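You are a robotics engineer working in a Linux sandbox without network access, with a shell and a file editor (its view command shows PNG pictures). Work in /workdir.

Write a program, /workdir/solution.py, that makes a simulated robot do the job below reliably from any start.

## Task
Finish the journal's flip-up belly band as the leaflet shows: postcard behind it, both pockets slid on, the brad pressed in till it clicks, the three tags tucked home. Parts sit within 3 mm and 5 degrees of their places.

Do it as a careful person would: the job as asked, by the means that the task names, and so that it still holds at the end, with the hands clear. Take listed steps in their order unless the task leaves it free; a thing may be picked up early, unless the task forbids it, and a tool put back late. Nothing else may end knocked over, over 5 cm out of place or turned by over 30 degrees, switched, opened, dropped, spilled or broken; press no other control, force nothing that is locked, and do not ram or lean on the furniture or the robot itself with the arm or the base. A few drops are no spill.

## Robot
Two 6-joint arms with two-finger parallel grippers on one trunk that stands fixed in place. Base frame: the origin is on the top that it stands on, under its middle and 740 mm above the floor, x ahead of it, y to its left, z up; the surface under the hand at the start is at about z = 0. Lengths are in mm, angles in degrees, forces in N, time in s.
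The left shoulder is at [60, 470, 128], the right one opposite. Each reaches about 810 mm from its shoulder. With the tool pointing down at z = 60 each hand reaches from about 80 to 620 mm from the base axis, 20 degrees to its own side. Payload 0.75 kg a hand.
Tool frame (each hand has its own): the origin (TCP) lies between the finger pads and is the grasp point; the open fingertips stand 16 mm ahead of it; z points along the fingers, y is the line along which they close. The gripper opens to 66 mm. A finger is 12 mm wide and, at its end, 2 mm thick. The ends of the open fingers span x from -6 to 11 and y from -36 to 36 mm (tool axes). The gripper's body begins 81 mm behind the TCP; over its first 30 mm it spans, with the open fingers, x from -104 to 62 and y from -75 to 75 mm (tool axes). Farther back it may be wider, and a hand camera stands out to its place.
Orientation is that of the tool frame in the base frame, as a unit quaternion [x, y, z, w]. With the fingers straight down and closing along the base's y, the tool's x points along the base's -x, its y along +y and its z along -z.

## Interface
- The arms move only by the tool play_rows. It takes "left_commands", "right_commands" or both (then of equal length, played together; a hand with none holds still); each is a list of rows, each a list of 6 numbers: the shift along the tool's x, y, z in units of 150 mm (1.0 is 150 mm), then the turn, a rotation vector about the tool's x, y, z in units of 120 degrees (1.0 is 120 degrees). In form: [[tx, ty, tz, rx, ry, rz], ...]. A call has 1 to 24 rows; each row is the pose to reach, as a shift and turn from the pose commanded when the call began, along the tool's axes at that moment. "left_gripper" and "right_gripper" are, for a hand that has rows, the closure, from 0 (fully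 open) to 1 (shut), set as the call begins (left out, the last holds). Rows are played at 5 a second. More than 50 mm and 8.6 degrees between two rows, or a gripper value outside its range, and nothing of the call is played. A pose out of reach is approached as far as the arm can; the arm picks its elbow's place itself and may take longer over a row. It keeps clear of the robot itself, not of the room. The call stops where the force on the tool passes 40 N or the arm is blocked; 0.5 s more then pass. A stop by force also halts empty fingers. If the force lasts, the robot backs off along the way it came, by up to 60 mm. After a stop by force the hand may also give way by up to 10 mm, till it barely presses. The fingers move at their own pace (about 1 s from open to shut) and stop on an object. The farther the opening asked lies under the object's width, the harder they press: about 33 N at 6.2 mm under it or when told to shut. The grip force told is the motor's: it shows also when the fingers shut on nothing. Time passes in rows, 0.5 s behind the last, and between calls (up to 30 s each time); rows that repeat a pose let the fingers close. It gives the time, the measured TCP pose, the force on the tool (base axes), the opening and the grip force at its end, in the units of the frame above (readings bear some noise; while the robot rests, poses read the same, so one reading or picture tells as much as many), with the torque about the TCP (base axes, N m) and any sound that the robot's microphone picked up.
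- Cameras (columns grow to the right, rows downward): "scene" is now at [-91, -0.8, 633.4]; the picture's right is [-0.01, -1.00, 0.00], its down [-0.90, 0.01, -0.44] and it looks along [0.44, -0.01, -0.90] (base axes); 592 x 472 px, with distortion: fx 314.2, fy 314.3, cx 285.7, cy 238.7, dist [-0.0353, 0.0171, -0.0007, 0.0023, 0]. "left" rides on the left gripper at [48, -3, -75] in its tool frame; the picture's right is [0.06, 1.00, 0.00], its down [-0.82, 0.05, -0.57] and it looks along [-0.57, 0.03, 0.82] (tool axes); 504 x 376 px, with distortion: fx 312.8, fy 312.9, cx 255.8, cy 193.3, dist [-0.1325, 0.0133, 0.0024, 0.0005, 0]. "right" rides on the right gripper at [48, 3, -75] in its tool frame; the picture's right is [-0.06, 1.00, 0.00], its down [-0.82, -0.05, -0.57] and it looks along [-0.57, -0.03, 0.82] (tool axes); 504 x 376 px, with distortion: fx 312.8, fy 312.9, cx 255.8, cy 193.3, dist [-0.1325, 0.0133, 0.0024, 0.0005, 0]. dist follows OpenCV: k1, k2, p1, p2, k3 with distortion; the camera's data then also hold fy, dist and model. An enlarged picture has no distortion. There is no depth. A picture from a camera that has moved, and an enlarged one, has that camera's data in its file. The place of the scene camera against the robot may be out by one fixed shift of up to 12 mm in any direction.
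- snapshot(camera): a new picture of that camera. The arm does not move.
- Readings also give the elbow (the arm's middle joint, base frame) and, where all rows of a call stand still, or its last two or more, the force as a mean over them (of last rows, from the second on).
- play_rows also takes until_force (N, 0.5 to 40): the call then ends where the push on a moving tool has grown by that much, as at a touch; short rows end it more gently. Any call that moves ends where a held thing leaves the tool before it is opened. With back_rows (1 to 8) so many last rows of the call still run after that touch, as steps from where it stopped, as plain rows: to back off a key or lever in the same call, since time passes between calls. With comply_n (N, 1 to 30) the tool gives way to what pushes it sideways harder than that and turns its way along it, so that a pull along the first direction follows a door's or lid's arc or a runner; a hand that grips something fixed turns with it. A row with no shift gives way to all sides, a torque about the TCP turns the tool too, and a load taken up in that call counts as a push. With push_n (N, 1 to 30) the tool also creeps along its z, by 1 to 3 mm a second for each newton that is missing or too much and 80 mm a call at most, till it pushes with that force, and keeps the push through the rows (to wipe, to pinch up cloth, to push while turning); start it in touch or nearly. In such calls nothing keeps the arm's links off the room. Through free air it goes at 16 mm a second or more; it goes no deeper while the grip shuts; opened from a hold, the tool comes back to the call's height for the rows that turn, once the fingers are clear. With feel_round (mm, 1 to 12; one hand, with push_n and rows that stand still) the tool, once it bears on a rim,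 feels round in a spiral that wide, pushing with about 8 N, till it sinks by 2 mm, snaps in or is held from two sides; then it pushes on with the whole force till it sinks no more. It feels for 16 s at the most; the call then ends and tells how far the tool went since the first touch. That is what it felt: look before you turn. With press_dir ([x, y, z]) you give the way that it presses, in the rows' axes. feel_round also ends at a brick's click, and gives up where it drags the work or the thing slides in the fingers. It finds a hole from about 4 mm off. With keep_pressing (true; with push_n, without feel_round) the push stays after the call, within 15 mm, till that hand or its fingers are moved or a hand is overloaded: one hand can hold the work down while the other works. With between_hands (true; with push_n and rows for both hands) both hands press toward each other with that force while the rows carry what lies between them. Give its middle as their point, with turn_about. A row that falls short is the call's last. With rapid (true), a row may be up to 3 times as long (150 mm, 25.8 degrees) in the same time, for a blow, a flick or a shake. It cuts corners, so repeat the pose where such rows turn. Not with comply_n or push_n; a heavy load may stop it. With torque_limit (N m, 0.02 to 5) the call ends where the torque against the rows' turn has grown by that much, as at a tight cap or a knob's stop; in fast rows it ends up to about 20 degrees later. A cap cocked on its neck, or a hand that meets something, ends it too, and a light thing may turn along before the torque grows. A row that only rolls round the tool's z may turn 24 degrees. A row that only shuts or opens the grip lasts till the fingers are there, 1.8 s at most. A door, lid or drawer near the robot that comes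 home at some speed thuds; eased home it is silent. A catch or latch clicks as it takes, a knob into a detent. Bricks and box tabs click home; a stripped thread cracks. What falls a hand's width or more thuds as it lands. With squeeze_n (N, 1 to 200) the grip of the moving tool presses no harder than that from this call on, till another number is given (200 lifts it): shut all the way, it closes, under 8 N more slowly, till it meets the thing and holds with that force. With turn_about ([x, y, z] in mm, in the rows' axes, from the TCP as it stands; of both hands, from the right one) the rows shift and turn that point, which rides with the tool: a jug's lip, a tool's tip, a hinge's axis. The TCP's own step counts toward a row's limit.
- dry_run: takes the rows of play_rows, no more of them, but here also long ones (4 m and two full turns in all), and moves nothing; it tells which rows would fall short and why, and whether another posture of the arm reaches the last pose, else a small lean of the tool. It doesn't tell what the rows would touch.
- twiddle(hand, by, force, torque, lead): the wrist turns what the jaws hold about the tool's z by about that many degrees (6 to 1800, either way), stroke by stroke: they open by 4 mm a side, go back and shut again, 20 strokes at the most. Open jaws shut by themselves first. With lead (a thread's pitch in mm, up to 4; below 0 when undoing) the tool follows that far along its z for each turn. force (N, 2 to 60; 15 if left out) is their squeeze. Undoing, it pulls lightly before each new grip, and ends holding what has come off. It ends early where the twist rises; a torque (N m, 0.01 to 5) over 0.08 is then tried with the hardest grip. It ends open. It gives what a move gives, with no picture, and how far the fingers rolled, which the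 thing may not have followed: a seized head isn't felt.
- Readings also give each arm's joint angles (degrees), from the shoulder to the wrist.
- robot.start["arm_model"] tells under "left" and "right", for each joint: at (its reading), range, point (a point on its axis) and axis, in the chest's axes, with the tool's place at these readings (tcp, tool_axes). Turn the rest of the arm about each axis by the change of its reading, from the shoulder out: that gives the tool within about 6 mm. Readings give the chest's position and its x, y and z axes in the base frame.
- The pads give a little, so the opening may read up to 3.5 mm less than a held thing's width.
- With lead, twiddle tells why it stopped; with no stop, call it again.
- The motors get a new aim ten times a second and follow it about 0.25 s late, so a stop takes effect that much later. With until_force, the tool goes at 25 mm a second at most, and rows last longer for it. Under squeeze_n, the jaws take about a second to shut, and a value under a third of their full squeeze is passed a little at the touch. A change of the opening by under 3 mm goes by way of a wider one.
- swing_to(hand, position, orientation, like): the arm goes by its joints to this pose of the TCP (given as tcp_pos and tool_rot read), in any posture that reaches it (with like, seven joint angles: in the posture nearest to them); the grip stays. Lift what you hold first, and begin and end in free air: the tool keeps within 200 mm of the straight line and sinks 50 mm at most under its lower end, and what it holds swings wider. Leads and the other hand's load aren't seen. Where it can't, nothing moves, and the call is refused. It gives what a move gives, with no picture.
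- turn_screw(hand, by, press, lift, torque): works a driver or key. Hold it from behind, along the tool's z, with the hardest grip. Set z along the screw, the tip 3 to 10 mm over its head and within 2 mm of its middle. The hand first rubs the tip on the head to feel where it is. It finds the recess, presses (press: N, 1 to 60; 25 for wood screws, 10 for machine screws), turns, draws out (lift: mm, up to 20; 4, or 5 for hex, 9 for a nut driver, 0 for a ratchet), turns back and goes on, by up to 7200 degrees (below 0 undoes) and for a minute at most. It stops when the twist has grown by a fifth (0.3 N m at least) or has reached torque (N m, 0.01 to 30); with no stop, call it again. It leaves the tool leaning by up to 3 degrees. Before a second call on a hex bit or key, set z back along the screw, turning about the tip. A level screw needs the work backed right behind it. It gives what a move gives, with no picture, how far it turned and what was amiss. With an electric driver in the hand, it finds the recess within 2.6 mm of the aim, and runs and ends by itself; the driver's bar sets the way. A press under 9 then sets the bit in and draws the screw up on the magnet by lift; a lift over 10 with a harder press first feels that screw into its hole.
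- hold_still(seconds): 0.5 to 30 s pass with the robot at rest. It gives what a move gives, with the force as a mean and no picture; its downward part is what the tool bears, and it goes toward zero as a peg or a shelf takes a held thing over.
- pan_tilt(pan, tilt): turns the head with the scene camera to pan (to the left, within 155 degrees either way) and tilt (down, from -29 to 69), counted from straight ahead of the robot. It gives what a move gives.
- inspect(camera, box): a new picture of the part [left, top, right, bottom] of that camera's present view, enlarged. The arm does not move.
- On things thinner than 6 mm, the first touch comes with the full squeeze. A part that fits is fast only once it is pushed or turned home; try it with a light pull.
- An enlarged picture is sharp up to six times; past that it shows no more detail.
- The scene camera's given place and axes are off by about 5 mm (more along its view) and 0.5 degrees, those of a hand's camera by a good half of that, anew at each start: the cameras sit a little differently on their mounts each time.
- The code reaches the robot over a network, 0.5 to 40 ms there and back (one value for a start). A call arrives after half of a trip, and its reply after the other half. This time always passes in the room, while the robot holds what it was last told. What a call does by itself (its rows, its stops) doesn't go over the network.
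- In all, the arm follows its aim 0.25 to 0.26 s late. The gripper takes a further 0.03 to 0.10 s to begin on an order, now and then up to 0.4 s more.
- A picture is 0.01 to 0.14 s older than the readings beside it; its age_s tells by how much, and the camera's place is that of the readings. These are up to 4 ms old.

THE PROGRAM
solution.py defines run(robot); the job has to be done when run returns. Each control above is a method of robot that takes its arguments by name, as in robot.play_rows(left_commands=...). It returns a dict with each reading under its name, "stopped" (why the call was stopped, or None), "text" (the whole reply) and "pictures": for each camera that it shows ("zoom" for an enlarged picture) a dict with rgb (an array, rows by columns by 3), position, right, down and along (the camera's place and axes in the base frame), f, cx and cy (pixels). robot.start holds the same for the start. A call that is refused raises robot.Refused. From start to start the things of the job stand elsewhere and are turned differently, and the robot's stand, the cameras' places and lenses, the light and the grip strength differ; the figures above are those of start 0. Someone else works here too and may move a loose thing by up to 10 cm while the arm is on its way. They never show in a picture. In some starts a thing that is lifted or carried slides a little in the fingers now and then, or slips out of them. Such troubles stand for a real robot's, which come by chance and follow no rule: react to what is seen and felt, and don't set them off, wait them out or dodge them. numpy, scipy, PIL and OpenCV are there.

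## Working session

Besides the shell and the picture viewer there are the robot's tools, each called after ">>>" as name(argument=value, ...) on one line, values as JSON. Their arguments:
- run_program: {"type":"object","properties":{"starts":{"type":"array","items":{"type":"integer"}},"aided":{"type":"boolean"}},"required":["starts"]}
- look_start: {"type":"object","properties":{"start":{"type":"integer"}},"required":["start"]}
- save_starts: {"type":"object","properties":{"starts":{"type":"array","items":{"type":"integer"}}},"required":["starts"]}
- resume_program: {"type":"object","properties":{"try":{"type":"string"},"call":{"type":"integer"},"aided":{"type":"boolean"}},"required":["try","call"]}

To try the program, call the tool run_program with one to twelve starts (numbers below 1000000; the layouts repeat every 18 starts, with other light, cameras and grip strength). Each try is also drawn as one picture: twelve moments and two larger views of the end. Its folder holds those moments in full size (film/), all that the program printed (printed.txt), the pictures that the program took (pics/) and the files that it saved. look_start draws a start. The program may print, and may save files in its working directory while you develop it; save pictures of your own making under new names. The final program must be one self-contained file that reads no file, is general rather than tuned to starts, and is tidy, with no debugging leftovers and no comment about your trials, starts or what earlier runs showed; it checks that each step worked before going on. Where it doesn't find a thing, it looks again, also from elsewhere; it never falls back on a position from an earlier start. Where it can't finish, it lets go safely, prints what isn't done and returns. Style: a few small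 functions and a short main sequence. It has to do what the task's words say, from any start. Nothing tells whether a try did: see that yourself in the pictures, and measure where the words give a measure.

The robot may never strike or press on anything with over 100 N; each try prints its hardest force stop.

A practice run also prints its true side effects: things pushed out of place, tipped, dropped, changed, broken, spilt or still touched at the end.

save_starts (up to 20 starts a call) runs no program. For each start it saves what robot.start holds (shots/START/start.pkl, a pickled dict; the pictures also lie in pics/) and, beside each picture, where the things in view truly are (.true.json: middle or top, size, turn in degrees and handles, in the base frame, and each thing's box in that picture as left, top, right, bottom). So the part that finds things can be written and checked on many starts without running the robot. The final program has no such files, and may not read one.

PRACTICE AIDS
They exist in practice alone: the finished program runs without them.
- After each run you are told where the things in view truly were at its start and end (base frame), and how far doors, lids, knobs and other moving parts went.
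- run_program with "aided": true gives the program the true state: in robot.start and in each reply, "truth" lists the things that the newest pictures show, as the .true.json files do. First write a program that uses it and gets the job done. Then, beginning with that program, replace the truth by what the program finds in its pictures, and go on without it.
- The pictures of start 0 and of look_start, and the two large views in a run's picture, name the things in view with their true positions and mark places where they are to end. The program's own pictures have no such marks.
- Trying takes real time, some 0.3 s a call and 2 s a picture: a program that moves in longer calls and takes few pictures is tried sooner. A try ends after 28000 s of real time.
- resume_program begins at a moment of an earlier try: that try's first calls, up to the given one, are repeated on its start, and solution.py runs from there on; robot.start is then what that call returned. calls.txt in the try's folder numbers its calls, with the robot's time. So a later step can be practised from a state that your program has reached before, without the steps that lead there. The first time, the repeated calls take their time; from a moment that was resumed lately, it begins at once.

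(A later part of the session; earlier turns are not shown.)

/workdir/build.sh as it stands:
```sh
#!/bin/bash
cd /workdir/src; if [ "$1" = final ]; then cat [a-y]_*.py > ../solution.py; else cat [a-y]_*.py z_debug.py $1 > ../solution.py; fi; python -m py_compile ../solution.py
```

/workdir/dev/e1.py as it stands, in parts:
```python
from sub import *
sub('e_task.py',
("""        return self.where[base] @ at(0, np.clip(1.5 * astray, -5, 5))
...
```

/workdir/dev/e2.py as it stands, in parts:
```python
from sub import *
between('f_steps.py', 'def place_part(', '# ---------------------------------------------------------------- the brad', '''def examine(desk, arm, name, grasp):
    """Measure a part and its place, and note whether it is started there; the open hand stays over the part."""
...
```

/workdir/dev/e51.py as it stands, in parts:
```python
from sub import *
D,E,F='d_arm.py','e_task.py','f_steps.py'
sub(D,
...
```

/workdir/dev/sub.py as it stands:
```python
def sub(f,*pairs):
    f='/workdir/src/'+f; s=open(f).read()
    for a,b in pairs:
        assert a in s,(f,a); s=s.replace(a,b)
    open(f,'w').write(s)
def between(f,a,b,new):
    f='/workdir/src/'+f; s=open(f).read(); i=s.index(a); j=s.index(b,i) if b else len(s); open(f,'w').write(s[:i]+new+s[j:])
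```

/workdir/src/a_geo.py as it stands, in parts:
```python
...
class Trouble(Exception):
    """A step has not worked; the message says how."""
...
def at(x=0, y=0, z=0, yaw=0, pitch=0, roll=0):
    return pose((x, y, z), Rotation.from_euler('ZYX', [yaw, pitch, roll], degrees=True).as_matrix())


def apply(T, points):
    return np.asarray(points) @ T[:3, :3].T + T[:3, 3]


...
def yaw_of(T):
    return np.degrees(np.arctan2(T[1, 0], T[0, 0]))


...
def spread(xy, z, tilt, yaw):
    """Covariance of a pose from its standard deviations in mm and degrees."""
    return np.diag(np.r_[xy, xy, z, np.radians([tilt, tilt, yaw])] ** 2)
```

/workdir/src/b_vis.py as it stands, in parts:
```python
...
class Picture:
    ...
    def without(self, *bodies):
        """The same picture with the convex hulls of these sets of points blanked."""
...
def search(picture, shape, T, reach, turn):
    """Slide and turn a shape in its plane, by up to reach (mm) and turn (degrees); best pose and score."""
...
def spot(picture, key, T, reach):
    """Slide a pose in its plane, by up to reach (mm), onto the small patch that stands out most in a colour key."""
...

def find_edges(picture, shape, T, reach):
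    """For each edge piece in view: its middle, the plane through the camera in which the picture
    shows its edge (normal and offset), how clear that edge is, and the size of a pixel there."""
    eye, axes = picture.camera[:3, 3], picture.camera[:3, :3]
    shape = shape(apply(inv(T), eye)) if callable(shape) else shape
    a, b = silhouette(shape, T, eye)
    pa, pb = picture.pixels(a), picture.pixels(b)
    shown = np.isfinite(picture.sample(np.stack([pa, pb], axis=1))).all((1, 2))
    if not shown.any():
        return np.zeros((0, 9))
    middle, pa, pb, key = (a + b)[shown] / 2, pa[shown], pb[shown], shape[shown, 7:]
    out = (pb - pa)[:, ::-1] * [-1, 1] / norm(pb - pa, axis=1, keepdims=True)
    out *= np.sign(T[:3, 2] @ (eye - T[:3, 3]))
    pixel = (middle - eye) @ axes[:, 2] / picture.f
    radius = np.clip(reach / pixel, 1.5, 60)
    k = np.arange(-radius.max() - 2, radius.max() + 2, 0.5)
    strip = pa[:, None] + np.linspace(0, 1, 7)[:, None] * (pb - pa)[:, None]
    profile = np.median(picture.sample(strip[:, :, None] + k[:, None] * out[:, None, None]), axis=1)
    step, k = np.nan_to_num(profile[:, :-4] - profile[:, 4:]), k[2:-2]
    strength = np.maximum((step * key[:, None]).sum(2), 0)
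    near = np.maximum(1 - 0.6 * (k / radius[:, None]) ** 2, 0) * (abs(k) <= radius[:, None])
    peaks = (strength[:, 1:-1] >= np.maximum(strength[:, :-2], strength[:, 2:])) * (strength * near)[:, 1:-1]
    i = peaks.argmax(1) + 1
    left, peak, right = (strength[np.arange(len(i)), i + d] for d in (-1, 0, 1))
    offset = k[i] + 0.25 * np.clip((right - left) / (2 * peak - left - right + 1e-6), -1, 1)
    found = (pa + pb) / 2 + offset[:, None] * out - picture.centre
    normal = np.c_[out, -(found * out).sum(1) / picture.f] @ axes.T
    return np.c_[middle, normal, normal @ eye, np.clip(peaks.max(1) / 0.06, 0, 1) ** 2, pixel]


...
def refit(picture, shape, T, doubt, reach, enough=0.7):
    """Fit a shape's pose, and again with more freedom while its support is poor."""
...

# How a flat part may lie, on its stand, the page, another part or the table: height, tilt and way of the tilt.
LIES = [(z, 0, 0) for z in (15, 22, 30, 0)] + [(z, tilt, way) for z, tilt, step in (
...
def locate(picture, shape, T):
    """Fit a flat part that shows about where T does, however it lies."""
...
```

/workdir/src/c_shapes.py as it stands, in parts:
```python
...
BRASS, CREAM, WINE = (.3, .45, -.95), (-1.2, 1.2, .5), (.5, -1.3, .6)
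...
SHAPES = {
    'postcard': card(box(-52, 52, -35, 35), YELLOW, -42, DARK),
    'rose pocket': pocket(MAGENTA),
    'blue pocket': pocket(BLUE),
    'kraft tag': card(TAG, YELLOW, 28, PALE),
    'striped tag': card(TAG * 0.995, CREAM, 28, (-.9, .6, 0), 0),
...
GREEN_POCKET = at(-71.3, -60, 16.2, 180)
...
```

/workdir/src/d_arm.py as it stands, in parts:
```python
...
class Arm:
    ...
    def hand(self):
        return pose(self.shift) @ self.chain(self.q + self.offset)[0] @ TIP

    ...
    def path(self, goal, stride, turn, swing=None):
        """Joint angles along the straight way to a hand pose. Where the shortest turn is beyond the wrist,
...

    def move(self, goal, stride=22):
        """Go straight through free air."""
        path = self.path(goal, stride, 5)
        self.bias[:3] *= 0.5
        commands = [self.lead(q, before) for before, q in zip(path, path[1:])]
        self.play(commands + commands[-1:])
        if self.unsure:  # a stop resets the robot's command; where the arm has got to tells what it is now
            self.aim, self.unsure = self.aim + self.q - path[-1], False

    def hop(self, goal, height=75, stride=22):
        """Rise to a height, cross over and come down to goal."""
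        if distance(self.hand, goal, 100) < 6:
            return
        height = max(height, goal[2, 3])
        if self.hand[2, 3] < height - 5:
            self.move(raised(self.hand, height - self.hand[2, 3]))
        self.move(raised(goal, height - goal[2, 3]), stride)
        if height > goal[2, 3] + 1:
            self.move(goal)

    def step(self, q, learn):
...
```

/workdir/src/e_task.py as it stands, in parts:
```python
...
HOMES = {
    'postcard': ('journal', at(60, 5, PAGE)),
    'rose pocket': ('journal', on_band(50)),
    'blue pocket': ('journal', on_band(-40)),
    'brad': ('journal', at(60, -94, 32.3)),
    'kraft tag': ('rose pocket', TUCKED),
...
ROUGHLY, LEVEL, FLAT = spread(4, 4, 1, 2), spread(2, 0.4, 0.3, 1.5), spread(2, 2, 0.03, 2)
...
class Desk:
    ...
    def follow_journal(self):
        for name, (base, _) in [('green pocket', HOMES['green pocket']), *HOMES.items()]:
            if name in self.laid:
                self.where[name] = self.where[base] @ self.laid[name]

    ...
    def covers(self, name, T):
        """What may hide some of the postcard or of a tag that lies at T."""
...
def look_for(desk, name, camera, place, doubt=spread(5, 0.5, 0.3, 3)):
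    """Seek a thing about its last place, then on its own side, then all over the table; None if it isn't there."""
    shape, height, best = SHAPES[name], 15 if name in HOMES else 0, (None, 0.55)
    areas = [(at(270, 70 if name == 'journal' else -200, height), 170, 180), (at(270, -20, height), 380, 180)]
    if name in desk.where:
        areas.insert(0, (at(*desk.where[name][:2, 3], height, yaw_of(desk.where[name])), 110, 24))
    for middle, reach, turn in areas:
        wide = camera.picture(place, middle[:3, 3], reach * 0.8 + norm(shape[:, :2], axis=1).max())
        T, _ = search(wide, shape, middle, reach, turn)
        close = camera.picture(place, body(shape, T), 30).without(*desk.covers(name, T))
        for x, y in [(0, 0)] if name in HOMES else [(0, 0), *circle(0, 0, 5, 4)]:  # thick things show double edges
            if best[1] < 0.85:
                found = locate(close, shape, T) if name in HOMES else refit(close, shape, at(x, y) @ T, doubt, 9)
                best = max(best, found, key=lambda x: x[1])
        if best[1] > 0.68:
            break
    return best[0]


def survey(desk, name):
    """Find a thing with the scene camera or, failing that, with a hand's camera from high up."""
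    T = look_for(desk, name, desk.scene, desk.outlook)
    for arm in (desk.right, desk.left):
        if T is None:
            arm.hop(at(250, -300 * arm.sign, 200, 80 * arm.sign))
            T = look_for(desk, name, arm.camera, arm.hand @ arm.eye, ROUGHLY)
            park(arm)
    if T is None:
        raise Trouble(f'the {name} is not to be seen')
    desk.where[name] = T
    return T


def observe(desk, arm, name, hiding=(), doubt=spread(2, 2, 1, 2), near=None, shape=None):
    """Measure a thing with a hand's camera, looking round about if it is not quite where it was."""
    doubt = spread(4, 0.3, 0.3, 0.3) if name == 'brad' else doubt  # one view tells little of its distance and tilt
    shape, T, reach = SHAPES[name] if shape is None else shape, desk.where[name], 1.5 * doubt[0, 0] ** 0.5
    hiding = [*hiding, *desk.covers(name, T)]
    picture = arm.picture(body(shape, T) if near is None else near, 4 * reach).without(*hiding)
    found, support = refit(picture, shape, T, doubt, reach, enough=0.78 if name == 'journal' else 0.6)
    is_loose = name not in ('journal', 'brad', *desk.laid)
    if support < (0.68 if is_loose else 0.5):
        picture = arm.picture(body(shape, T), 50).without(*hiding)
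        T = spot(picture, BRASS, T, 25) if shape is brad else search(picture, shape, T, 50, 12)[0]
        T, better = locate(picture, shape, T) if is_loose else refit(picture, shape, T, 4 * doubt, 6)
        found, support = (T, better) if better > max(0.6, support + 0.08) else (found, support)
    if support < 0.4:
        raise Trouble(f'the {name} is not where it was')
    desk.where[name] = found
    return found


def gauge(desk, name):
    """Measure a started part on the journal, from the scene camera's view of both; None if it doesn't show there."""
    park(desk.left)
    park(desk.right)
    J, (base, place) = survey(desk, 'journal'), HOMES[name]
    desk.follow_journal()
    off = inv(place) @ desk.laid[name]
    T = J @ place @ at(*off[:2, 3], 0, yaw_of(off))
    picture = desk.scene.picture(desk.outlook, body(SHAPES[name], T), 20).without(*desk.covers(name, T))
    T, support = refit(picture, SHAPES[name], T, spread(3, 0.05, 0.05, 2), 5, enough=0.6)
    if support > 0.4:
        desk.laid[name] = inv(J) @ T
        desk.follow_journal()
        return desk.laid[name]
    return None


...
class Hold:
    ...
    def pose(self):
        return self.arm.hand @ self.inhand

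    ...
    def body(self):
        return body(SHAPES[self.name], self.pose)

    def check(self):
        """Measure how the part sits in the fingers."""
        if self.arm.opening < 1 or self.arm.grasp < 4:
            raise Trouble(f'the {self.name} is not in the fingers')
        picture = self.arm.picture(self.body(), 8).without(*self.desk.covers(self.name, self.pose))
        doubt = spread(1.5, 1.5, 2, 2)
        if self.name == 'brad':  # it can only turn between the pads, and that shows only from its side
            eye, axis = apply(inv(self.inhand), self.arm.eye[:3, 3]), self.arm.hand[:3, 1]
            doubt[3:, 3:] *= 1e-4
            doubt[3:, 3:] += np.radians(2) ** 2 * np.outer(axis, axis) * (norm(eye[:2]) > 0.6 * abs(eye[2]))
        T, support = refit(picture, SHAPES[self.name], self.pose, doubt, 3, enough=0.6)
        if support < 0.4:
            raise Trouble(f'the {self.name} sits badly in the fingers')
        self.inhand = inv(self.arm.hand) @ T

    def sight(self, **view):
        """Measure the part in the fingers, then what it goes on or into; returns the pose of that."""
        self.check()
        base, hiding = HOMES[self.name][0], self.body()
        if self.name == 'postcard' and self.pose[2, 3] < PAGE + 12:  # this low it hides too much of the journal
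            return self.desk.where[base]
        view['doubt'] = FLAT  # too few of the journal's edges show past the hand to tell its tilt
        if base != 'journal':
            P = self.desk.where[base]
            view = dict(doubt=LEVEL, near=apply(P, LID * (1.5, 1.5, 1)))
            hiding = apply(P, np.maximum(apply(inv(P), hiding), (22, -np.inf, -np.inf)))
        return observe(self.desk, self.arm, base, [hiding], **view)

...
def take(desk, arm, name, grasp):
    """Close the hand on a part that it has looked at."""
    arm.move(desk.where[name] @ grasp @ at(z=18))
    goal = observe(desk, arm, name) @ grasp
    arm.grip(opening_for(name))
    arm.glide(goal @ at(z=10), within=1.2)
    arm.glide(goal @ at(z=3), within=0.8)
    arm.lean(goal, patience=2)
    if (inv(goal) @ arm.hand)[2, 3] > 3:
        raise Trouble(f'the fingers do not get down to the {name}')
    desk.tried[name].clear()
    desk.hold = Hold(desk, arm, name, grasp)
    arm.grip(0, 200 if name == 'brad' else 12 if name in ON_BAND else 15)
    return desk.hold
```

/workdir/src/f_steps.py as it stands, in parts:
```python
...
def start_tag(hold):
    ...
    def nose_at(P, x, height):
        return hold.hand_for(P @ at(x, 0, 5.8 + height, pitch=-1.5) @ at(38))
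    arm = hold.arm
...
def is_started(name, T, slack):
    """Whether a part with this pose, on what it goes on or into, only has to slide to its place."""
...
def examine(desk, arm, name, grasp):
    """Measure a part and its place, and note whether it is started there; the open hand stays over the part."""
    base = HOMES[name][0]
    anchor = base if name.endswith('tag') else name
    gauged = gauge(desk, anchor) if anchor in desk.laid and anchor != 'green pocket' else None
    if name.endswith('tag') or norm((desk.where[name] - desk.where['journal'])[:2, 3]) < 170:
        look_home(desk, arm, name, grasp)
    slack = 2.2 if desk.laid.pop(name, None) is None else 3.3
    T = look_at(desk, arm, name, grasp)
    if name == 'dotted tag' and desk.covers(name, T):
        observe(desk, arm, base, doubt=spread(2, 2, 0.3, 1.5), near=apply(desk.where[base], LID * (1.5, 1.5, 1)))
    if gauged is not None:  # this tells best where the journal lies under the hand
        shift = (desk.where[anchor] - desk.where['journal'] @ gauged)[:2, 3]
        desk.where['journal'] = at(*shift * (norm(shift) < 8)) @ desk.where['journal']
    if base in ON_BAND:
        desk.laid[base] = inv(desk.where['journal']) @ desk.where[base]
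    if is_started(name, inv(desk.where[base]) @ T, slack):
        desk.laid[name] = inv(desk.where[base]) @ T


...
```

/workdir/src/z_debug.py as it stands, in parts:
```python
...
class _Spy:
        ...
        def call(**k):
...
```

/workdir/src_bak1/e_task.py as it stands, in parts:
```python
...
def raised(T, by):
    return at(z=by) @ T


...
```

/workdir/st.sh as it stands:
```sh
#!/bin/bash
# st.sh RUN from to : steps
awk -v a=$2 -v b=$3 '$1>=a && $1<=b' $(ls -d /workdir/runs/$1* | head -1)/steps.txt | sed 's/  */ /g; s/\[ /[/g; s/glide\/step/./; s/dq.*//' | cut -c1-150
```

```bash
cd /workdir; awk '$2=="r" && /err/' runs/053_start124/steps.txt | sed 's/  */ /g; s/\[ /[/g' | awk '($1>=770 && $1<=900) || ($1>595 && $1<612) || ($1>700 && $1<750 && $1%3==0)' | sed 's/glide\/step at//; s/ w .* err / err /' | cut -c1-150; grep NOTE runs/053_start124/log.txt | cut -c1-200 | head -20
```

```text
602 r  [360.1 -289.9 31.7 2.4 -0.1 -1.3] err [-0.6 -2.1 -1.9] dq [-0.31 0.2 0.15 0.15 0.07 -0.22] bias [0. 0. -0.01 -0.41 -0. 0.46]
603 r  [361.7 -287.6 30.4 2.3 -0.5 -0.9] err [-0.4 -1.6 -1.5] dq [-0.21 0.06 0.26 0.04 -0.16 0.27] bias [0.09 -0.08 -0.07 -0.47 -0.03 0.55]
604 r  [361.6 -287.6 30.4 2.7 -0.5 -0.9] err [-0.5 -1.6 -1.5] dq [-0.2 0.05 0.27 0.05 -0.15 -0.13] bias [0.18 -0.1 -0.16 -0.49 0.03 0.46]
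605 r  [361.5 -287.5 30.6 2.7 -0.5 -0.9] err [-0.6 -1.6 -1.2] dq [-0.19 -0. 0.29 0.05 -0.15 -0.13] bias [0.26 -0.13 -0.25 -0.5 0.09 0.51]
606 r  [360.1 -287.4 30.6 2.6 -0.3 -1.1] err [-2.1 -1.4 -1.3] dq [-0.05 0.01 0.29 0.07 0.14 0.07] bias [0.33 -0.12 -0.34 -0.53 0.16 0.56]
607 r  [361.2 -287.4 30.7 2.9 -0.6 -1. ] err [-0.9 -1.4 -1.2] dq [-0.05 -0.03 0.31 -0.13 -0.13 -0.03] bias [0.35 -0.13 -0.43 -0.55 0.1 0.53]
608 r  [360.9 -286.4 30.7 2.7 -0.5 -0.8] err [-1.2 -0.5 -1.1] dq [-0.05 -0.01 0.28 0.17 -0.16 -0.03] bias [0.37 -0.12 -0.52 -0.5 0.15 0.55]
609 r  [361.6 -287.2 31. 2.6 -0.7 -1. ] err [-0.5 -1.2 -0.9] dq [-0.05 -0.02 0.23 -0.13 -0.12 0.17] bias [0.39 -0.11 -0.62 -0.57 0.21 0.56]
610 r  [360.9 -286.3 28. 2.7 -0.5 -0.8] err [-1. 0.3 0.1] dq [0.03 -0.08 0.1 0.22 0.04 -0.12] bias [0.41 -0.1 -0.71 -0.52 0.26 0.49]
611 r  [361.6 -286.5 25.1 2.9 -0.5 -1. ] err [-0.6 -0.4 0.2] dq [0.01 -0.03 -0.01 -0.04 0.22 -0.04] bias [0.4 -0.07 -0.75 -0.6 0.24 0.54]
708 r  [277.7 -58.7 44. -15.7 -0.8 -2.8] err [-2.2 -5.7 -2.8] dq [-0.07 -0.33 1.16 -0.01 0.03 0.11] bias [0.09 0.1 -0.11 -0.35 0.46 -0.03]
711 r  [277.5 -58.1 42.7 -15.5 -0.8 -2.9] err [-2.3 -5.1 -4.2] dq [-0.01 -0.1 1.04 -0.03 -0.01 -0.09] bias [0.16 0.37 -0.38 -0.35 0.43 -0.09]
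714 r  [278.7 -55.2 45.2 -15.5 -0.9 -2.5] err [-1.1 -2.2 -1.6] dq [0.01 -0.02 0.37 -0.02 0.13 -0.09] bias [0.17 0.43 -0.66 -0.36 0.42 0.02]
717 r  [279.3 -52.8 39.1 -15.3 -0.8 -1.9] err [-0.6 0.4 -0.7] dq [0.01 0.04 0.07 0.18 -0.16 -0.3 ] bias [0.16 0.3 -0.87 -0.34 0.23 -0. ]
720 r  [278.7 -54.6 35.3 -15.5 -0.8 -2.3] err [-1.1 -1.3 -1.5] dq [0.02 0.07 0.2 0.09 0.11 -0.1 ] bias [0.16 0.27 -0.92 -0.36 0.39 0.01]
726 r  [280.5 -53.8 38.1 -15.7 -0.7 -1.5] err [-0.6 -0.4 0.5] dq [0.02 0.18 -0.42 0.06 0.7 -0.15] bias [0.16 0.27 -0.92 -0.36 0.39 0.01]
729 r  [282. -53.8 37. -16. -0.6 -0.1] err [-0.4 -0.7 -0.9] dq [-0.03 0.02 0.14 0.09 -0.02 -0.09] bias [0.17 0.23 -0.91 -0.4 0.33 0.05]
735 r  [280.5 -52.9 39.1 -16.9 -0. 0.7] err [0.1 -0.5 -0.7] dq [-0.09 0.05 0.06 0.13 0. -0.03] bias [0.19 0.21 -0.96 -0.43 0.32 0.03]
741 r  [279.4 -52.8 38.3 -17.6 0.5 2.2] err [-0.2 -0.8 -1.2] dq [-0.05 0.18 -0.05 0.07 0.23 -0.04] bias [0.23 0.2 -1. -0.48 0.31 0.05]
744 r  [279.5 -52.3 38.6 -17.6 0.4 2.5] err [-0.1 -0.4 -1. ] dq [0.01 0.03 0.15 -0.04 -0.14 0.06] bias [0.24 0.12 -0.97 -0.48 0.21 0.04]
776 r  [300.6 -293.6 32.5 3.3 0.2 -0.7] err [-1.7 -2. -0.7] dq [-0.17 -0.14 0.36 0.11 0.08 -0.44] bias [0. 0. -0. -0.47 0.23 0.02]
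777 r  [300.2 -293.8 27.8 3.4 0.7 -1. ] err [-4.4 -4.7 -3.5] dq [-0.14 0.09 0.74 -0.08 0.27 -0.37] bias [0.07 0.06 -0.09 -0.51 0.2 0.11]
794 r  [299.4 -293.9 29.6 -177.1 -0.7 0.5] err [-3.6 -3.3 -3. ] dq [-0.37 -0.09 0.83 0.51 -0.19 -0.41] bias [0. 0. 0. 0. 0. 0.]
812 r  [299.5 -294.9 29.8 92.9 0.5 0.9] err [-3.7 -3.7 -2.5] dq [-0.29 -0.2 0.85 0.3 -0.1 -0.34] bias [0. 0. 0. 0. 0. 0.]
829 r  [298.7 -292.8 31.2 -87. -2.3 -0.8] err [-4.2 -3.3 -2.8] dq [-0.23 -0.24 0.98 0.4 -0.29 -0.35] bias [0. 0. 0. 0. 0. 0.]
846 r  [300.2 -293.5 31.6 48.1 0.6 -0.6] err [-2.4 -2.2 -1.7] dq [-0.23 -0.03 0.45 0.34 0.04 -0.43] bias [0. 0. 0. 0. 0. 0.]
847 r  [301.8 -291.7 29.9 48.1 0.2 -0.8] err [-2.6 -2.1 -1.4] dq [-0.31 -0.08 0.44 0.53 0.1 -0.58] bias [0.09 0.01 -0.09 -0.09 -0.02 0.09]
848 r  [302.5 -291.2 29.2 47.9 0. -0.9] err [-1.8 -1.6 -2.1] dq [-0.25 0.04 0.44 0.41 -0.2 -0.28] bias [0.18 0.04 -0.18 -0.18 -0.06 0.18]
849 r  [302.5 -290.9 29.4 47.9 0. -1. ] err [-1.8 -1.3 -1.9] dq [-0.16 0.04 0.4 0.31 -0.17 -0.08] bias [0.28 0.03 -0.28 -0.28 0.03 0.28]
850 r  [302.6 -290.7 29.6 47.9 0. -1. ] err [-1.7 -1.1 -1.7] dq [-0.14 0.05 0.34 0.32 -0.11 -0.08] bias [0.34 0.01 -0.37 -0.37 0.09 0.31]
851 r  [302.7 -290.6 29.9 47.9 -0. -1. ] err [-1.6 -1. -1.4] dq [-0.14 0. 0.32 0.32 -0.1 -0.08] bias [0.4 -0.01 -0.46 -0.46 0.14 0.34]
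852 r  [302.7 -290.3 30.1 48. -0.1 -1. ] err [-1.6 -0.7 -1.2] dq [-0.09 -0.02 0.3 0.29 -0.1 -0.18] bias [0.45 -0.01 -0.55 -0.55 0.18 0.37]
853 r  [302.9 -290.8 30.7 48.2 0.2 -1.1] err [-1.5 -1.2 -0.6] dq [-0.06 0. 0.15 0.11 0.22 -0.18] bias [0.49 -0. -0.64 -0.64 0.22 0.44]
854 r  [303.5 -291. 28. 48.1 -0. -1.4] err [-0.2 -0.8 0.5] dq [0.03 -0.18 0.11 -0.21 0.05 0.2 ] bias [0.51 -0. -0.7 -0.68 0.13 0.51]
855 r  [303.9 -289.5 23.8 48.1 -0. -1.4] err [-0.6 0.1 -0.5] dq [0.17 0.09 0. -0.16 0.06 0.3 ] bias [0.5 0.07 -0.75 -0.6 0.11 0.43]
856 r  [303.6 -289.2 21.4 48.1 -0.2 -1.1] err [-0.9 0.6 0.1] dq [0.05 -0.06 0.05 0.24 0.03 -0.11] bias [0.43 0.03 -0.75 -0.54 0.09 0.34]
857 r  [303.9 -289.6 21.4 48.1 -0.2 -1.1] err [-0.6 0.1 0.1] dq [-0.04 -0.05 0.05 0.24 0.03 -0.21] bias [0.43 0.03 -0.75 -0.54 0.09 0.34]
860 r  [304.2 -289.2 24.9 48.1 -0.3 -1.1] err [-0.7 0. -0.6] dq [0.03 0.05 0.07 0.1 -0.01 -0.07] bias [0.43 0.03 -0.75 -0.54 0.09 0.34]
861 r  [304.6 -289.1 29.8 48.2 -0.6 -1.1] err [-0.3 0.1 0.3] dq [-0.01 -0.15 0.12 0.11 -0.11 -0.15] bias [0.43 0.03 -0.75 -0.54 0.09 0.34]
862 r  [304.1 -289.5 33.3 48.2 -0.6 -1.1] err [-0.8 -0.3 -0.1] dq [-0.01 -0.2 0.29 0.1 -0.22 -0.12] bias [0.43 0.03 -0.75 -0.54 0.09 0.34]
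868 r  [183. -223.5 28.4 47.9 -0.4 -0.3] err [-0.5 -1.1 1.1] dq [-0.01 -0.37 0.17 -0. 0.18 -0.09] bias [0.05 0. -0.09 -0.54 0.09 0.34]
869 r  [183.3 -223.2 23.7 47.8 0. -0.4] err [-0.6 -3.1 -1. ] dq [-0.12 -0.03 0.28 -0.07 0.31 0.03] bias [0.06 0.1 -0.16 -0.53 0.02 0.38]
870 r  [183.7 -222. 23.5 47.9 -0.3 -0.3] err [-0.2 -1.9 -1.1] dq [-0.09 -0.03 0.31 -0.05 -0.08 -0.07] bias [0.1 0.11 -0.25 -0.51 -0.07 0.37]
871 r  [183.8 -221.8 23.6 47.9 -0.3 -0.3] err [-0.2 -1.7 -1. ] dq [-0.09 -0.03 0.29 -0.05 -0.09 -0.07] bias [0.14 0.12 -0.34 -0.49 -0.04 0.4 ]
872 r  [183.8 -221.6 23.7 47.9 -0.3 -0.3] err [-0.1 -1.5 -0.9] dq [-0.08 -0.01 0.24 -0.05 -0.07 -0.07] bias [0.18 0.13 -0.43 -0.46 -0.01 0.42]
873 r  [183.8 -221.1 24.1 47.8 -0.4 -0.2] err [-0.2 -1. -0.5] dq [-0.09 -0.05 0.19 0.05 -0.08 -0.07] bias [0.21 0.14 -0.53 -0.45 0.02 0.45]
874 r  [183.8 -220.1 21.2 47.8 -0.4 -0.3] err [-0.2 0. 0.1] dq [0.07 0.07 -0.1 -0.07 0.17 0.22] bias [0.24 0.16 -0.6 -0.47 0.05 0.48]
892 r  [182.9 -224.3 33.5 2.2 1. -1. ] err [-0.1 -2.1 -0.1] dq [-0.04 -0.14 0.2 -0.2 0.2 0.74] bias [0. 0. -0. -0.47 0.05 0.48]
893 r  [182.8 -222.3 29.7 2.5 0.9 -1. ] err [-0.8 -2.3 -1.1] dq [0.01 -0.07 0.36 -0.11 0.02 0.48] bias [0.02 0.06 -0.09 -0.38 -0.03 0.39]
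894 r  [182.7 -221.8 29.8 2.7 1.1 -0.7] err [-0.9 -1.8 -1. ] dq [-0.18 -0.08 0.36 0.3 -0.08 -0.12] bias [0.01 0.09 -0.18 -0.34 -0.04 0.3 ]
895 r  [183.1 -221.8 29.8 2.6 1. -0.7] err [-0.5 -1.8 -1. ] dq [-0.19 -0.07 0.34 0.19 -0.1 -0.02] bias [0.08 0.12 -0.27 -0.43 -0.01 0.35]
896 r  [183. -221.5 29.8 2.6 1. -0.7] err [-0.6 -1.6 -1.1] dq [-0.16 -0.05 0.32 0.21 -0.12 -0.02] bias [0.16 0.15 -0.36 -0.51 0.03 0.36]
897 r  [183.5 -221.5 30. 2.9 0.9 -0.8] err [-0.1 -1.6 -0.9] dq [-0.13 -0.04 0.27 0.02 -0.09 -0.12] bias [0.22 0.17 -0.45 -0.59 0.08 0.37]
898 r  [183.2 -221.5 30.1 3. 0.9 -0.8] err [-0.4 -1.5 -0.8] dq [-0.06 -0.04 0.24 0.01 -0.01 -0.12] bias [0.28 0.18 -0.54 -0.6 0.12 0.41]
899 r  [183.3 -221.3 30.2 3. 0.9 -0.8] err [-0.3 -1.3 -0.7] dq [-0.06 -0.04 0.22 0.01 -0.03 -0.12] bias [0.3 0.2 -0.64 -0.6 0.12 0.46]
900 r  [183.1 -220.6 26.9 2.9 0.9 -0.8] err [-0.3 0.1 -0.2] dq [0.07 0.11 -0.1 -0. 0.14 0.14] bias [0.32 0.22 -0.72 -0.6 0.14 0.51]
[581 1168s] NOTE  {'heard': 'snap'}
```

```bash
cd /workdir; for r in runs/053_*; do echo -n "${r: -3}: "; for a in r l; do awk -v a=$a '$2==a && /bias/' $r/steps.txt | sed 's/.*bias \[//; s/\]//' | awk '{n++; k=int(n/45); s[k]+=$3; t[k]+=$4; c[k]++} END{for(i=0;i in c;i++) printf "%.1f/%.1f ", s[i]/c[i], t[i]/c[i]}'; echo -n " | "; done; echo; done; awk '$2=="r"' runs/053_start124/steps.txt | sed 's/  */ /g; s/\[ /[/g' | awk '($1>=424 && $1<=475)' | sed 's/glide\/step at//; s/ w .* err / err /' | cut -c1-150
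```

```text
124: 0.1/0.4 0.1/0.4 0.0/0.3 -0.5/-0.3 -0.5/-0.5 -0.7/-0.4 -0.5/-0.4 -0.7/-0.4 -0.6/-0.4  | -0.2/0.3  | 
127: -0.0/0.5 0.0/0.6 0.0/0.6 -0.0/0.5 -0.1/0.7  | 0.1/0.2  | 
128: -0.1/0.6 -0.0/0.7 0.1/0.5 0.1/0.6 0.1/0.7  | -0.1/0.1  | 
129: 0.1/0.7 0.1/0.9 0.2/0.9 0.2/0.6 0.1/0.7  | -0.1/0.2  | 
130: 0.0/0.4 0.1/0.4 0.1/0.2 0.1/0.2 0.1/0.2  | -0.0/0.3  | 
131: 0.1/0.5 -0.0/0.7 0.0/0.3 0.0/0.5  | -0.1/0.1 -0.0/-0.1  | 
133: 0.0/0.3 0.0/0.4 0.0/0.3 0.0/0.3 -0.0/0.2 0.0/0.3  | -0.1/0.1  | 
134: 0.1/0.6 0.0/0.8 -0.0/0.6 0.0/0.4  | -0.1/0.3  | 
135: -0.0/0.5 -0.1/0.6 0.0/0.2 -0.0/0.4  | -0.2/0.2  | 
139: -0.1/0.6 0.0/0.2  | -0.0/0.0  | 
140: 0.0/0.9 -0.0/1.0 -0.1/0.9 -0.0/0.8  | 0.0/0.2  | 
141: 0.1/0.5 0.1/0.6 0.1/0.6 0.3/0.3 0.3/0.3 0.2/0.1  | 0.0/0.3  | 
424 r  [153.2 32.3 53. -61.1 44.1 0.6] err [0. 1.8 5.1] dq [0.04 -0.44 -0.12 0.34 -0. 0.29] bias [-0.34 0.62 0.32 0.14 0.14 -0.36]
425 r  [152.7 33.6 52.4 -60.6 44.5 1. ] err [-0.5 3. 9.4] dq [0.04 -0.77 -0.31 0.48 0.3 0.09] bias [-0.36 0.71 0.36 0.05 0.14 -0.45]
427 r park/move at [155.8 27.7 55.8 -59.9 45. 1.7] w 65.6 g 0 F [0.7 3.1 -2. ]
428 r park/move at [187.4 -433.7 246.5 29.6 0.5 0.6] w 65.6 g 0 F [0.6 0.6 -2.1]
436 r hop/move at [142.7 -4.5 69.8 63.7 -34.1 -0.3] w 65.6 g 0 F [-0.1 -4.9 0.6]
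437 r hop/move at [143. -2.9 52.7 63.4 -34.6 0. ] w 65.6 g 0 F [1. 0.7 1.7]
440 r hop/move at [142.6 -7.7 70.7 62.8 -34. 0.1] w 65.6 g 0 F [-0.1 0. -3. ]
441 r hop/move at [184.2 5.8 71.1 138.1 -34.8 0.8] w 65.6 g 0 F [-2.9 -4.2 -0.2]
442 r hop/move at [183.8 5.5 51.9 138.3 -34.8 0.7] w 65.6 g 0 F [0.1 0.5 1.9]
445 r park/move at [181. 1.4 70.8 137.9 -34.8 1.4] w 65.6 g 0 F [0. -0.1 -2.3]
446 r park/move at [187. -433.4 246.5 29.9 0.5 0.8] w 65.6 g 0 F [0.1 0.4 -2.9]
448 r hop/move at [155.6 17.8 70.1 78.3 -34.2 0.3] w 65.6 g 0 F [-0.5 -4.3 0.2]
449 r hop/move at [157. 18.7 52.1 78.6 -34.4 -0.1] w 65.6 g 0 F [-0.5 1.2 2.2]
452 r hop/move at [154.6 13.6 70. 78.5 -33.4 0.3] w 65.6 g 0 F [-0.2 -0.8 -2.9]
453 r hop/move at [189.3 30.9 71. 138.2 -34.8 0.7] w 65.6 g 0 F [-3. -3.9 -1. ]
454 r hop/move at [189.3 31.7 52.4 138.8 -35.1 0.2] w 65.6 g 0 F [1.4 1.5 1.8]
457 r hop/move at [187. 27.1 71.2 138.3 -35. 1.2] w 65.6 g 0 F [-1.3 -1. -2.7]
458 r hop/move at [133.8 26.7 70.8 45.3 -50.6 -0.7] w 65.6 g 0 F [0.9 -3.1 0.5]
459 r hop/move at [134.1 30.2 57.8 44.6 -50.9 -0. ] w 65.6 g 0 F [-0.8 -0.7 1.7]
461 r take/move at [153.1 45.4 33.4 45.1 -50.5 -0.7] w 65.6 g 0 F [0.4 -4.1 1. ]
463 r take/grip at [153.2 45.9 33.5 45.1 -50.5 -0.6] w 27.8 g 0 F [0.3 -3.8 0.9]
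464 r  [154.4 46.2 32.8 45.6 -50.6 -1.1] err [-0.5 -2.7 -0.4] dq [0.17 -0.24 0.47 0.03 0.27 -0.06] bias [0. 0. 0. 0. 0. 0.]
465 r  [156.8 49.6 32.8 45.5 -50.7 -1.1] err [0.1 -2.4 -0. ] dq [0.12 -0.19 0.24 0.46 0.42 -0.41] bias [-0.07 0.09 -0.09 -0.01 -0.09 0.02]
466 r  [158.8 53.3 31.3 44.9 -50.9 -0.4] err [0.3 -1.7 -1.2] dq [0.04 0. 0.25 -0.02 0.19 0.45] bias [-0.11 0.17 -0.18 -0.1 -0.18 0.11]
467 r  [159. 54.2 30.3 45.4 -50.7 -0.4] err [0.4 -0.8 -2.2] dq [-0.14 0.09 0.21 -0.13 -0.32 0.15] bias [-0.13 0.17 -0.28 -0.1 -0.26 0.02]
468 r  [158.5 54.3 30.6 45.3 -50.7 -0.3] err [-0. -0.7 -1.9] dq [-0.09 0.05 0.23 -0.13 -0.32 0.25] bias [-0.07 0.13 -0.36 -0.05 -0.17 -0.04]
469 r  [158.4 54. 30.9 44.9 -50.8 -0.1] err [-0.2 -1. -1.6] dq [-0.02 0.04 0.2 -0.03 -0.14 0.45] bias [-0.04 0.11 -0.45 0. -0.08 -0.13]
470 r  [158.3 53.8 31.3 45.1 -50.8 -0.4] err [-0.2 -1.2 -1.2] dq [0.05 0.01 0.18 0.06 0.07 0.25] bias [-0.03 0.1 -0.53 0.02 -0.02 -0.22]
471 r  [158.3 54.4 32.1 45. -51. -0.2] err [-0.2 -0.6 -0.4] dq [0.06 -0. 0.12 -0.12 0.08 0.45] bias [-0.05 0.09 -0.6 -0.01 -0.05 -0.31]
472 r  [159.5 55.4 29.7 45.6 -51. -0.4] err [-0.9 -1.2 -0.4] dq [0.05 -0.2 0.48 -0.49 -0.25 0.32] bias [-0.07 0.09 -0.65 0.04 -0.08 -0.4 ]
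473 r  [161.3 59.3 27.8 45.4 -50.7 -0.4] err [-1. 0.5 -0.3] dq [0.06 0.05 -0.21 0.61 -0.04 -0.56] bias [-0.09 0.17 -0.75 0.13 0.01 -0.49]
474 r  [162.8 59.4 29. 44.8 -51.2 -0.2] err [0.4 0.6 0.9] dq [0.06 0.07 -0.19 -0.11 0.33 0.44] bias [-0.12 0.15 -0.66 0.04 0.03 -0.4 ]
475 r  [162.7 58.5 28. 45.8 -51. -1. ] err [0.3 -0.3 -0.1] dq [0.04 0.05 -0.02 0.01 0.23 -0.26] bias [-0.14 0.12 -0.58 0.08 -0.06 -0.49]
```

```bash
cd /workdir; for r in runs/053_*; do echo -n "${r: -3}: "; grep "r park/move" $r/steps.txt | sed 's/.*at \[//; s/\].*//' | awk '$3>200{n++; x+=$1-190; y+=$2+430; z+=$3-250} END{printf "%d: %.1f %.1f %.1f; ", n, x/n,y/n,z/n}'; done; echo; sed -n '425,430p' runs/053_start124/calls.txt | cut -c1-200; ./st.sh 053_start124 425 427
```

```text
124: 31: -1.9 -1.8 -2.7; 127: 22: -0.6 2.0 -0.8; 128: 21: -0.4 2.7 -1.3; 129: 20: -0.8 3.1 -1.9; 130: 22: 0.7 0.4 -0.9; 131: 21: -0.9 1.5 -1.8; 133: 24: -0.3 0.8 -1.4; 134: 20: -0.8 2.4 -1.3; 135: 20: -1.0 1.3 -1.1; 139: 11: -0.3 0.8 -0.7; 140: 20: -1.7 3.0 -1.3; 141: 20: -0.2 2.1 -2.1; 
425 489.2 s play_rows
426 491.6 s play_rows
427 492.8 s play_rows
428 498.3 s play_rows
429 498.3 s inspect
430 498.4 s inspect
425 r . at [152.7 33.6 52.4 -60.6 44.5 1. ] w 0.1 g 22 F [-2.1 2.9 14.3] err [-0.5 3. 9.4] 
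427 r park/move at [155.8 27.7 55.8 -59.9 45. 1.7] w 65.6 g 0 F [0.7 3.1 -2. ]
```

```bash
cd /workdir; grep -a -A3 "^425 " runs/053_start124/steps.txt | cut -c1-200; grep -a "^\[42[5-8] " runs/053_start124/log.txt | cut -c1-200
```

```text
425 r glide/step at [152.7  33.6  52.4 -60.6  44.5   1. ] w 0.1 g 22 F [-2.1  2.9 14.3] err [-0.5  3.   9.4] dq [ 0.04 -0.77 -0.31  0.48  0.3   0.09] bias [-0.36  0.71  0.36  0.05  0.14 -0.45]
427 r park/move at [155.8  27.7  55.8 -59.9  45.    1.7] w 65.6 g 0 F [ 0.7  3.1 -2. ]
428 r park/move at [ 187.4 -433.7  246.5   29.6    0.5    0.6] w 65.6 g 0 F [ 0.6  0.6 -2.1]
436 r hop/move at [142.7  -4.5  69.8  63.7 -34.1  -0.3] w 65.6 g 0 F [-0.1 -4.9  0.6]
[425 875s] PRINT the right hand has met something
[425 875s]    WHERE Trouble finish/press_brad/press_on_head/lean/glide/step
```

```bash
cd /workdir/dev; cat > e3.py <<'EOF'
from sub import *
sub('d_arm.py',
('''    def move(self, goal, stride=22):
        """Go straight through free air."""''', '''    def move(self, goal, stride=22, learn=0):
        """Go straight in one call."""'''),
("""        if self.unsure:  # a stop resets the robot's command; where the arm has got to tells what it is now
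            self.aim, self.unsure = self.aim + self.q - path[-1], False
""", """        # A stop resets the robot's command; where the arm gets to in free air tells what it is now.
        self.aim, self.unsure = self.aim + (1 if self.unsure else learn) * (self.q - path[-1]), False
"""),
("""        self.move(raised(goal, height - goal[2, 3]), stride)
        if height > goal[2, 3] + 1:
            self.move(goal)
""", """        self.move(raised(goal, height - goal[2, 3]), stride, learn=0.2)
        if height > goal[2, 3] + 1:
            self.move(goal, learn=0.2)
"""))
sub('b_vis.py', ('''def find_edges(''', '''def on_sight_line(picture, T, expected):
    """Slide a pose along its line of sight till it is nearest to the expected one, heights counting double."""
    ray, weights = T[:3, 3] - picture.camera[:3, 3], np.array([1, 1, 4])
    return pose(ray * (weights * ray @ (expected - T)[:3, 3]) / (weights * ray @ ray)) @ T


def find_edges('''))
between('e_task.py', "    for middle, reach, turn in areas:\n        wide", "def survey(", '''    for middle, reach, turn in areas:
        wide = camera.picture(place, middle[:3, 3], reach * 0.8 + norm(shape[:, :2], axis=1).max())
        for _ in range(3):
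            T, _ = search(wide, shape, middle, reach, turn)
            close = camera.picture(place, body(shape, T), 30).without(*desk.covers(name, T))
            found = locate(close, shape, T) if name in HOMES else refit_thick(close, shape, T, doubt)
            best = max(best, found, key=lambda x: x[1])
            if best[1] > 0.72:
                return best[0]
            wide = wide.without(0.8 * body(shape, T) + 0.2 * T[:3, 3])
        if best[1] > 0.66:
            break
    return best[0]


''')
sub('b_vis.py', ('''# How a flat part may lie''', '''def refit_thick(picture, shape, T, doubt):
    """Fit a thick thing from several starts, as its lower edges may be taken for its upper ones."""
    best = T, 0
    for x, y in (0, 0), (5, 0), (0, 5), (-5, 0), (0, -5):
        best = max(best, refit(picture, shape, at(x, y) @ T, doubt, 9), key=lambda found: found[1])
        if best[1] > 0.84:
            break
    return best


# How a flat part may lie'''))
between('e_task.py', "def observe(", "def gauge(", '''def observe(desk, arm, name, hiding=(), doubt=spread(2, 2, 1, 2), near=None, shape=None):
    """Measure a thing with a hand's camera, looking round about if it is not quite where it was."""
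    shape, T = SHAPES[name] if shape is None else shape, desk.where[name]
    if name == 'brad':  # one view tells little of its tilt and distance
        doubt = spread(4, 3, 0.3, 0.3)
    if name == 'green pocket':  # or of this one's, which lies level on the page
        T, doubt = at(*T[:2, 3], GREEN_POCKET[2, 3], yaw_of(T)), spread(3, 0.05, 0.03, 1.5)
    hiding, reach = [*hiding, *desk.covers(name, T)], 1.5 * doubt[0, 0] ** 0.5
    picture = arm.picture(body(shape, T) if near is None else near, 4 * reach).without(*hiding)
    found, support = refit(picture, shape, T, doubt, reach, enough=0.78 if name == 'journal' else 0.6)
    is_loose = name not in ('journal', 'brad', *desk.laid)
    if support < (0.68 if is_loose else 0.5):
        picture = arm.picture(body(shape, T), 50).without(*hiding)
        T = spot(picture, BRASS, T, 25) if shape is brad else search(picture, shape, T, 50, 12)[0]
        T, better = locate(picture, shape, T) if is_loose else refit(picture, shape, T, 4 * doubt, 6)
        found, support = (T, better) if better > max(0.6, support + 0.08) else (found, support)
    if support < 0.4:
        raise Trouble(f'the {name} is not where it was')
    desk.where[name] = on_sight_line(picture, found, desk.where[name]) if name == 'brad' else found
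    return desk.where[name]


''')
between('e_task.py', "        picture = self.arm.picture(self.body(), 8)", "    def sight(", '''        covers = self.desk.covers(self.name, self.pose)
        picture = self.arm.picture(self.body(), 8).without(*covers)
        doubt = spread(1.5, 0.3, 0.05, 2) if covers else spread(1.5, 1.5, 2, 2)
        if self.name == 'brad':  # it can only turn between the pads, and that shows only from its side
            eye, axis = apply(inv(self.inhand), self.arm.eye[:3, 3]), self.arm.hand[:3, 1]
            doubt[3:, 3:] *= 1e-4
            doubt[3:, 3:] += np.radians(2) ** 2 * np.outer(axis, axis) * (norm(eye[:2]) > 0.6 * abs(eye[2]))
        T, support = refit(picture, SHAPES[self.name], self.pose, doubt, 3, enough=0.6)
        if support < 0.4:
            raise Trouble(f'the {self.name} sits badly in the fingers')
        self.inhand = inv(self.arm.hand) @ (on_sight_line(picture, T, self.pose) if self.name == 'brad' else T)

''')
sub('e_task.py', ("""    goal = observe(desk, arm, name) @ grasp
""", """    goal = observe(desk, arm, name, doubt=FLAT if name in desk.laid else spread(2, 2, 1, 2)) @ grasp
"""))
sub('f_steps.py',
("doubt=spread(2, 2, 0.3, 1.5), near=", "near="),
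("""    if is_started(name, inv(desk.where[base]) @ T, slack):
        desk.laid[name] = inv(desk.where[base]) @ T
""", """    T = inv(desk.where[base]) @ T
    if is_started(name, T, slack):
        desk.laid[name] = at(*T[:3, 3], yaw_of(T))
        desk.follow_journal()
"""),
("pitch=-1.5) @ at(38))", "pitch=-2) @ at(38))"))
EOF
python e3.py; cd ..; ./build.sh; sed -n '/^def examine/,/^def place_part/p' src/f_steps.py
```

```text
def examine(desk, arm, name, grasp):
    """Measure a part and its place, and note whether it is started there; the open hand stays over the part."""
    base = HOMES[name][0]
    anchor = base if name.endswith('tag') else name
    gauged = gauge(desk, anchor) if anchor in desk.laid and anchor != 'green pocket' else None
    if name.endswith('tag') or norm((desk.where[name] - desk.where['journal'])[:2, 3]) < 170:
        look_home(desk, arm, name, grasp)
    slack = 2.2 if desk.laid.pop(name, None) is None else 3.3
    T = look_at(desk, arm, name, grasp)
    if name == 'dotted tag' and desk.covers(name, T):
        observe(desk, arm, base, near=apply(desk.where[base], LID * (1.5, 1.5, 1)))
    if gauged is not None:  # this tells best where the journal lies under the hand
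        shift = (desk.where[anchor] - desk.where['journal'] @ gauged)[:2, 3]
        desk.where['journal'] = at(*shift * (norm(shift) < 8)) @ desk.where['journal']
    if base in ON_BAND:
        desk.laid[base] = inv(desk.where['journal']) @ desk.where[base]
    T = inv(desk.where[base]) @ T
    if is_started(name, T, slack):
        desk.laid[name] = at(*T[:3, 3], yaw_of(T))
        desk.follow_journal()


def place_part(desk, name):
```

```bash
cd /workdir/dev; python - <<'EOF'
from sub import *
sub('f_steps.py', ("""        desk.laid[name] = at(*T[:3, 3], yaw_of(T))
        desk.follow_journal()
""", """        desk.laid[name] = at(*T[:3, 3], yaw_of(T))
        desk.where[name] = desk.where[base] @ desk.laid[name]
"""))
EOF
cd ..; ./build.sh; python -m pyflakes solution.py 2>&1 | head
```

```text
python3.13: No module named pyflakes
```

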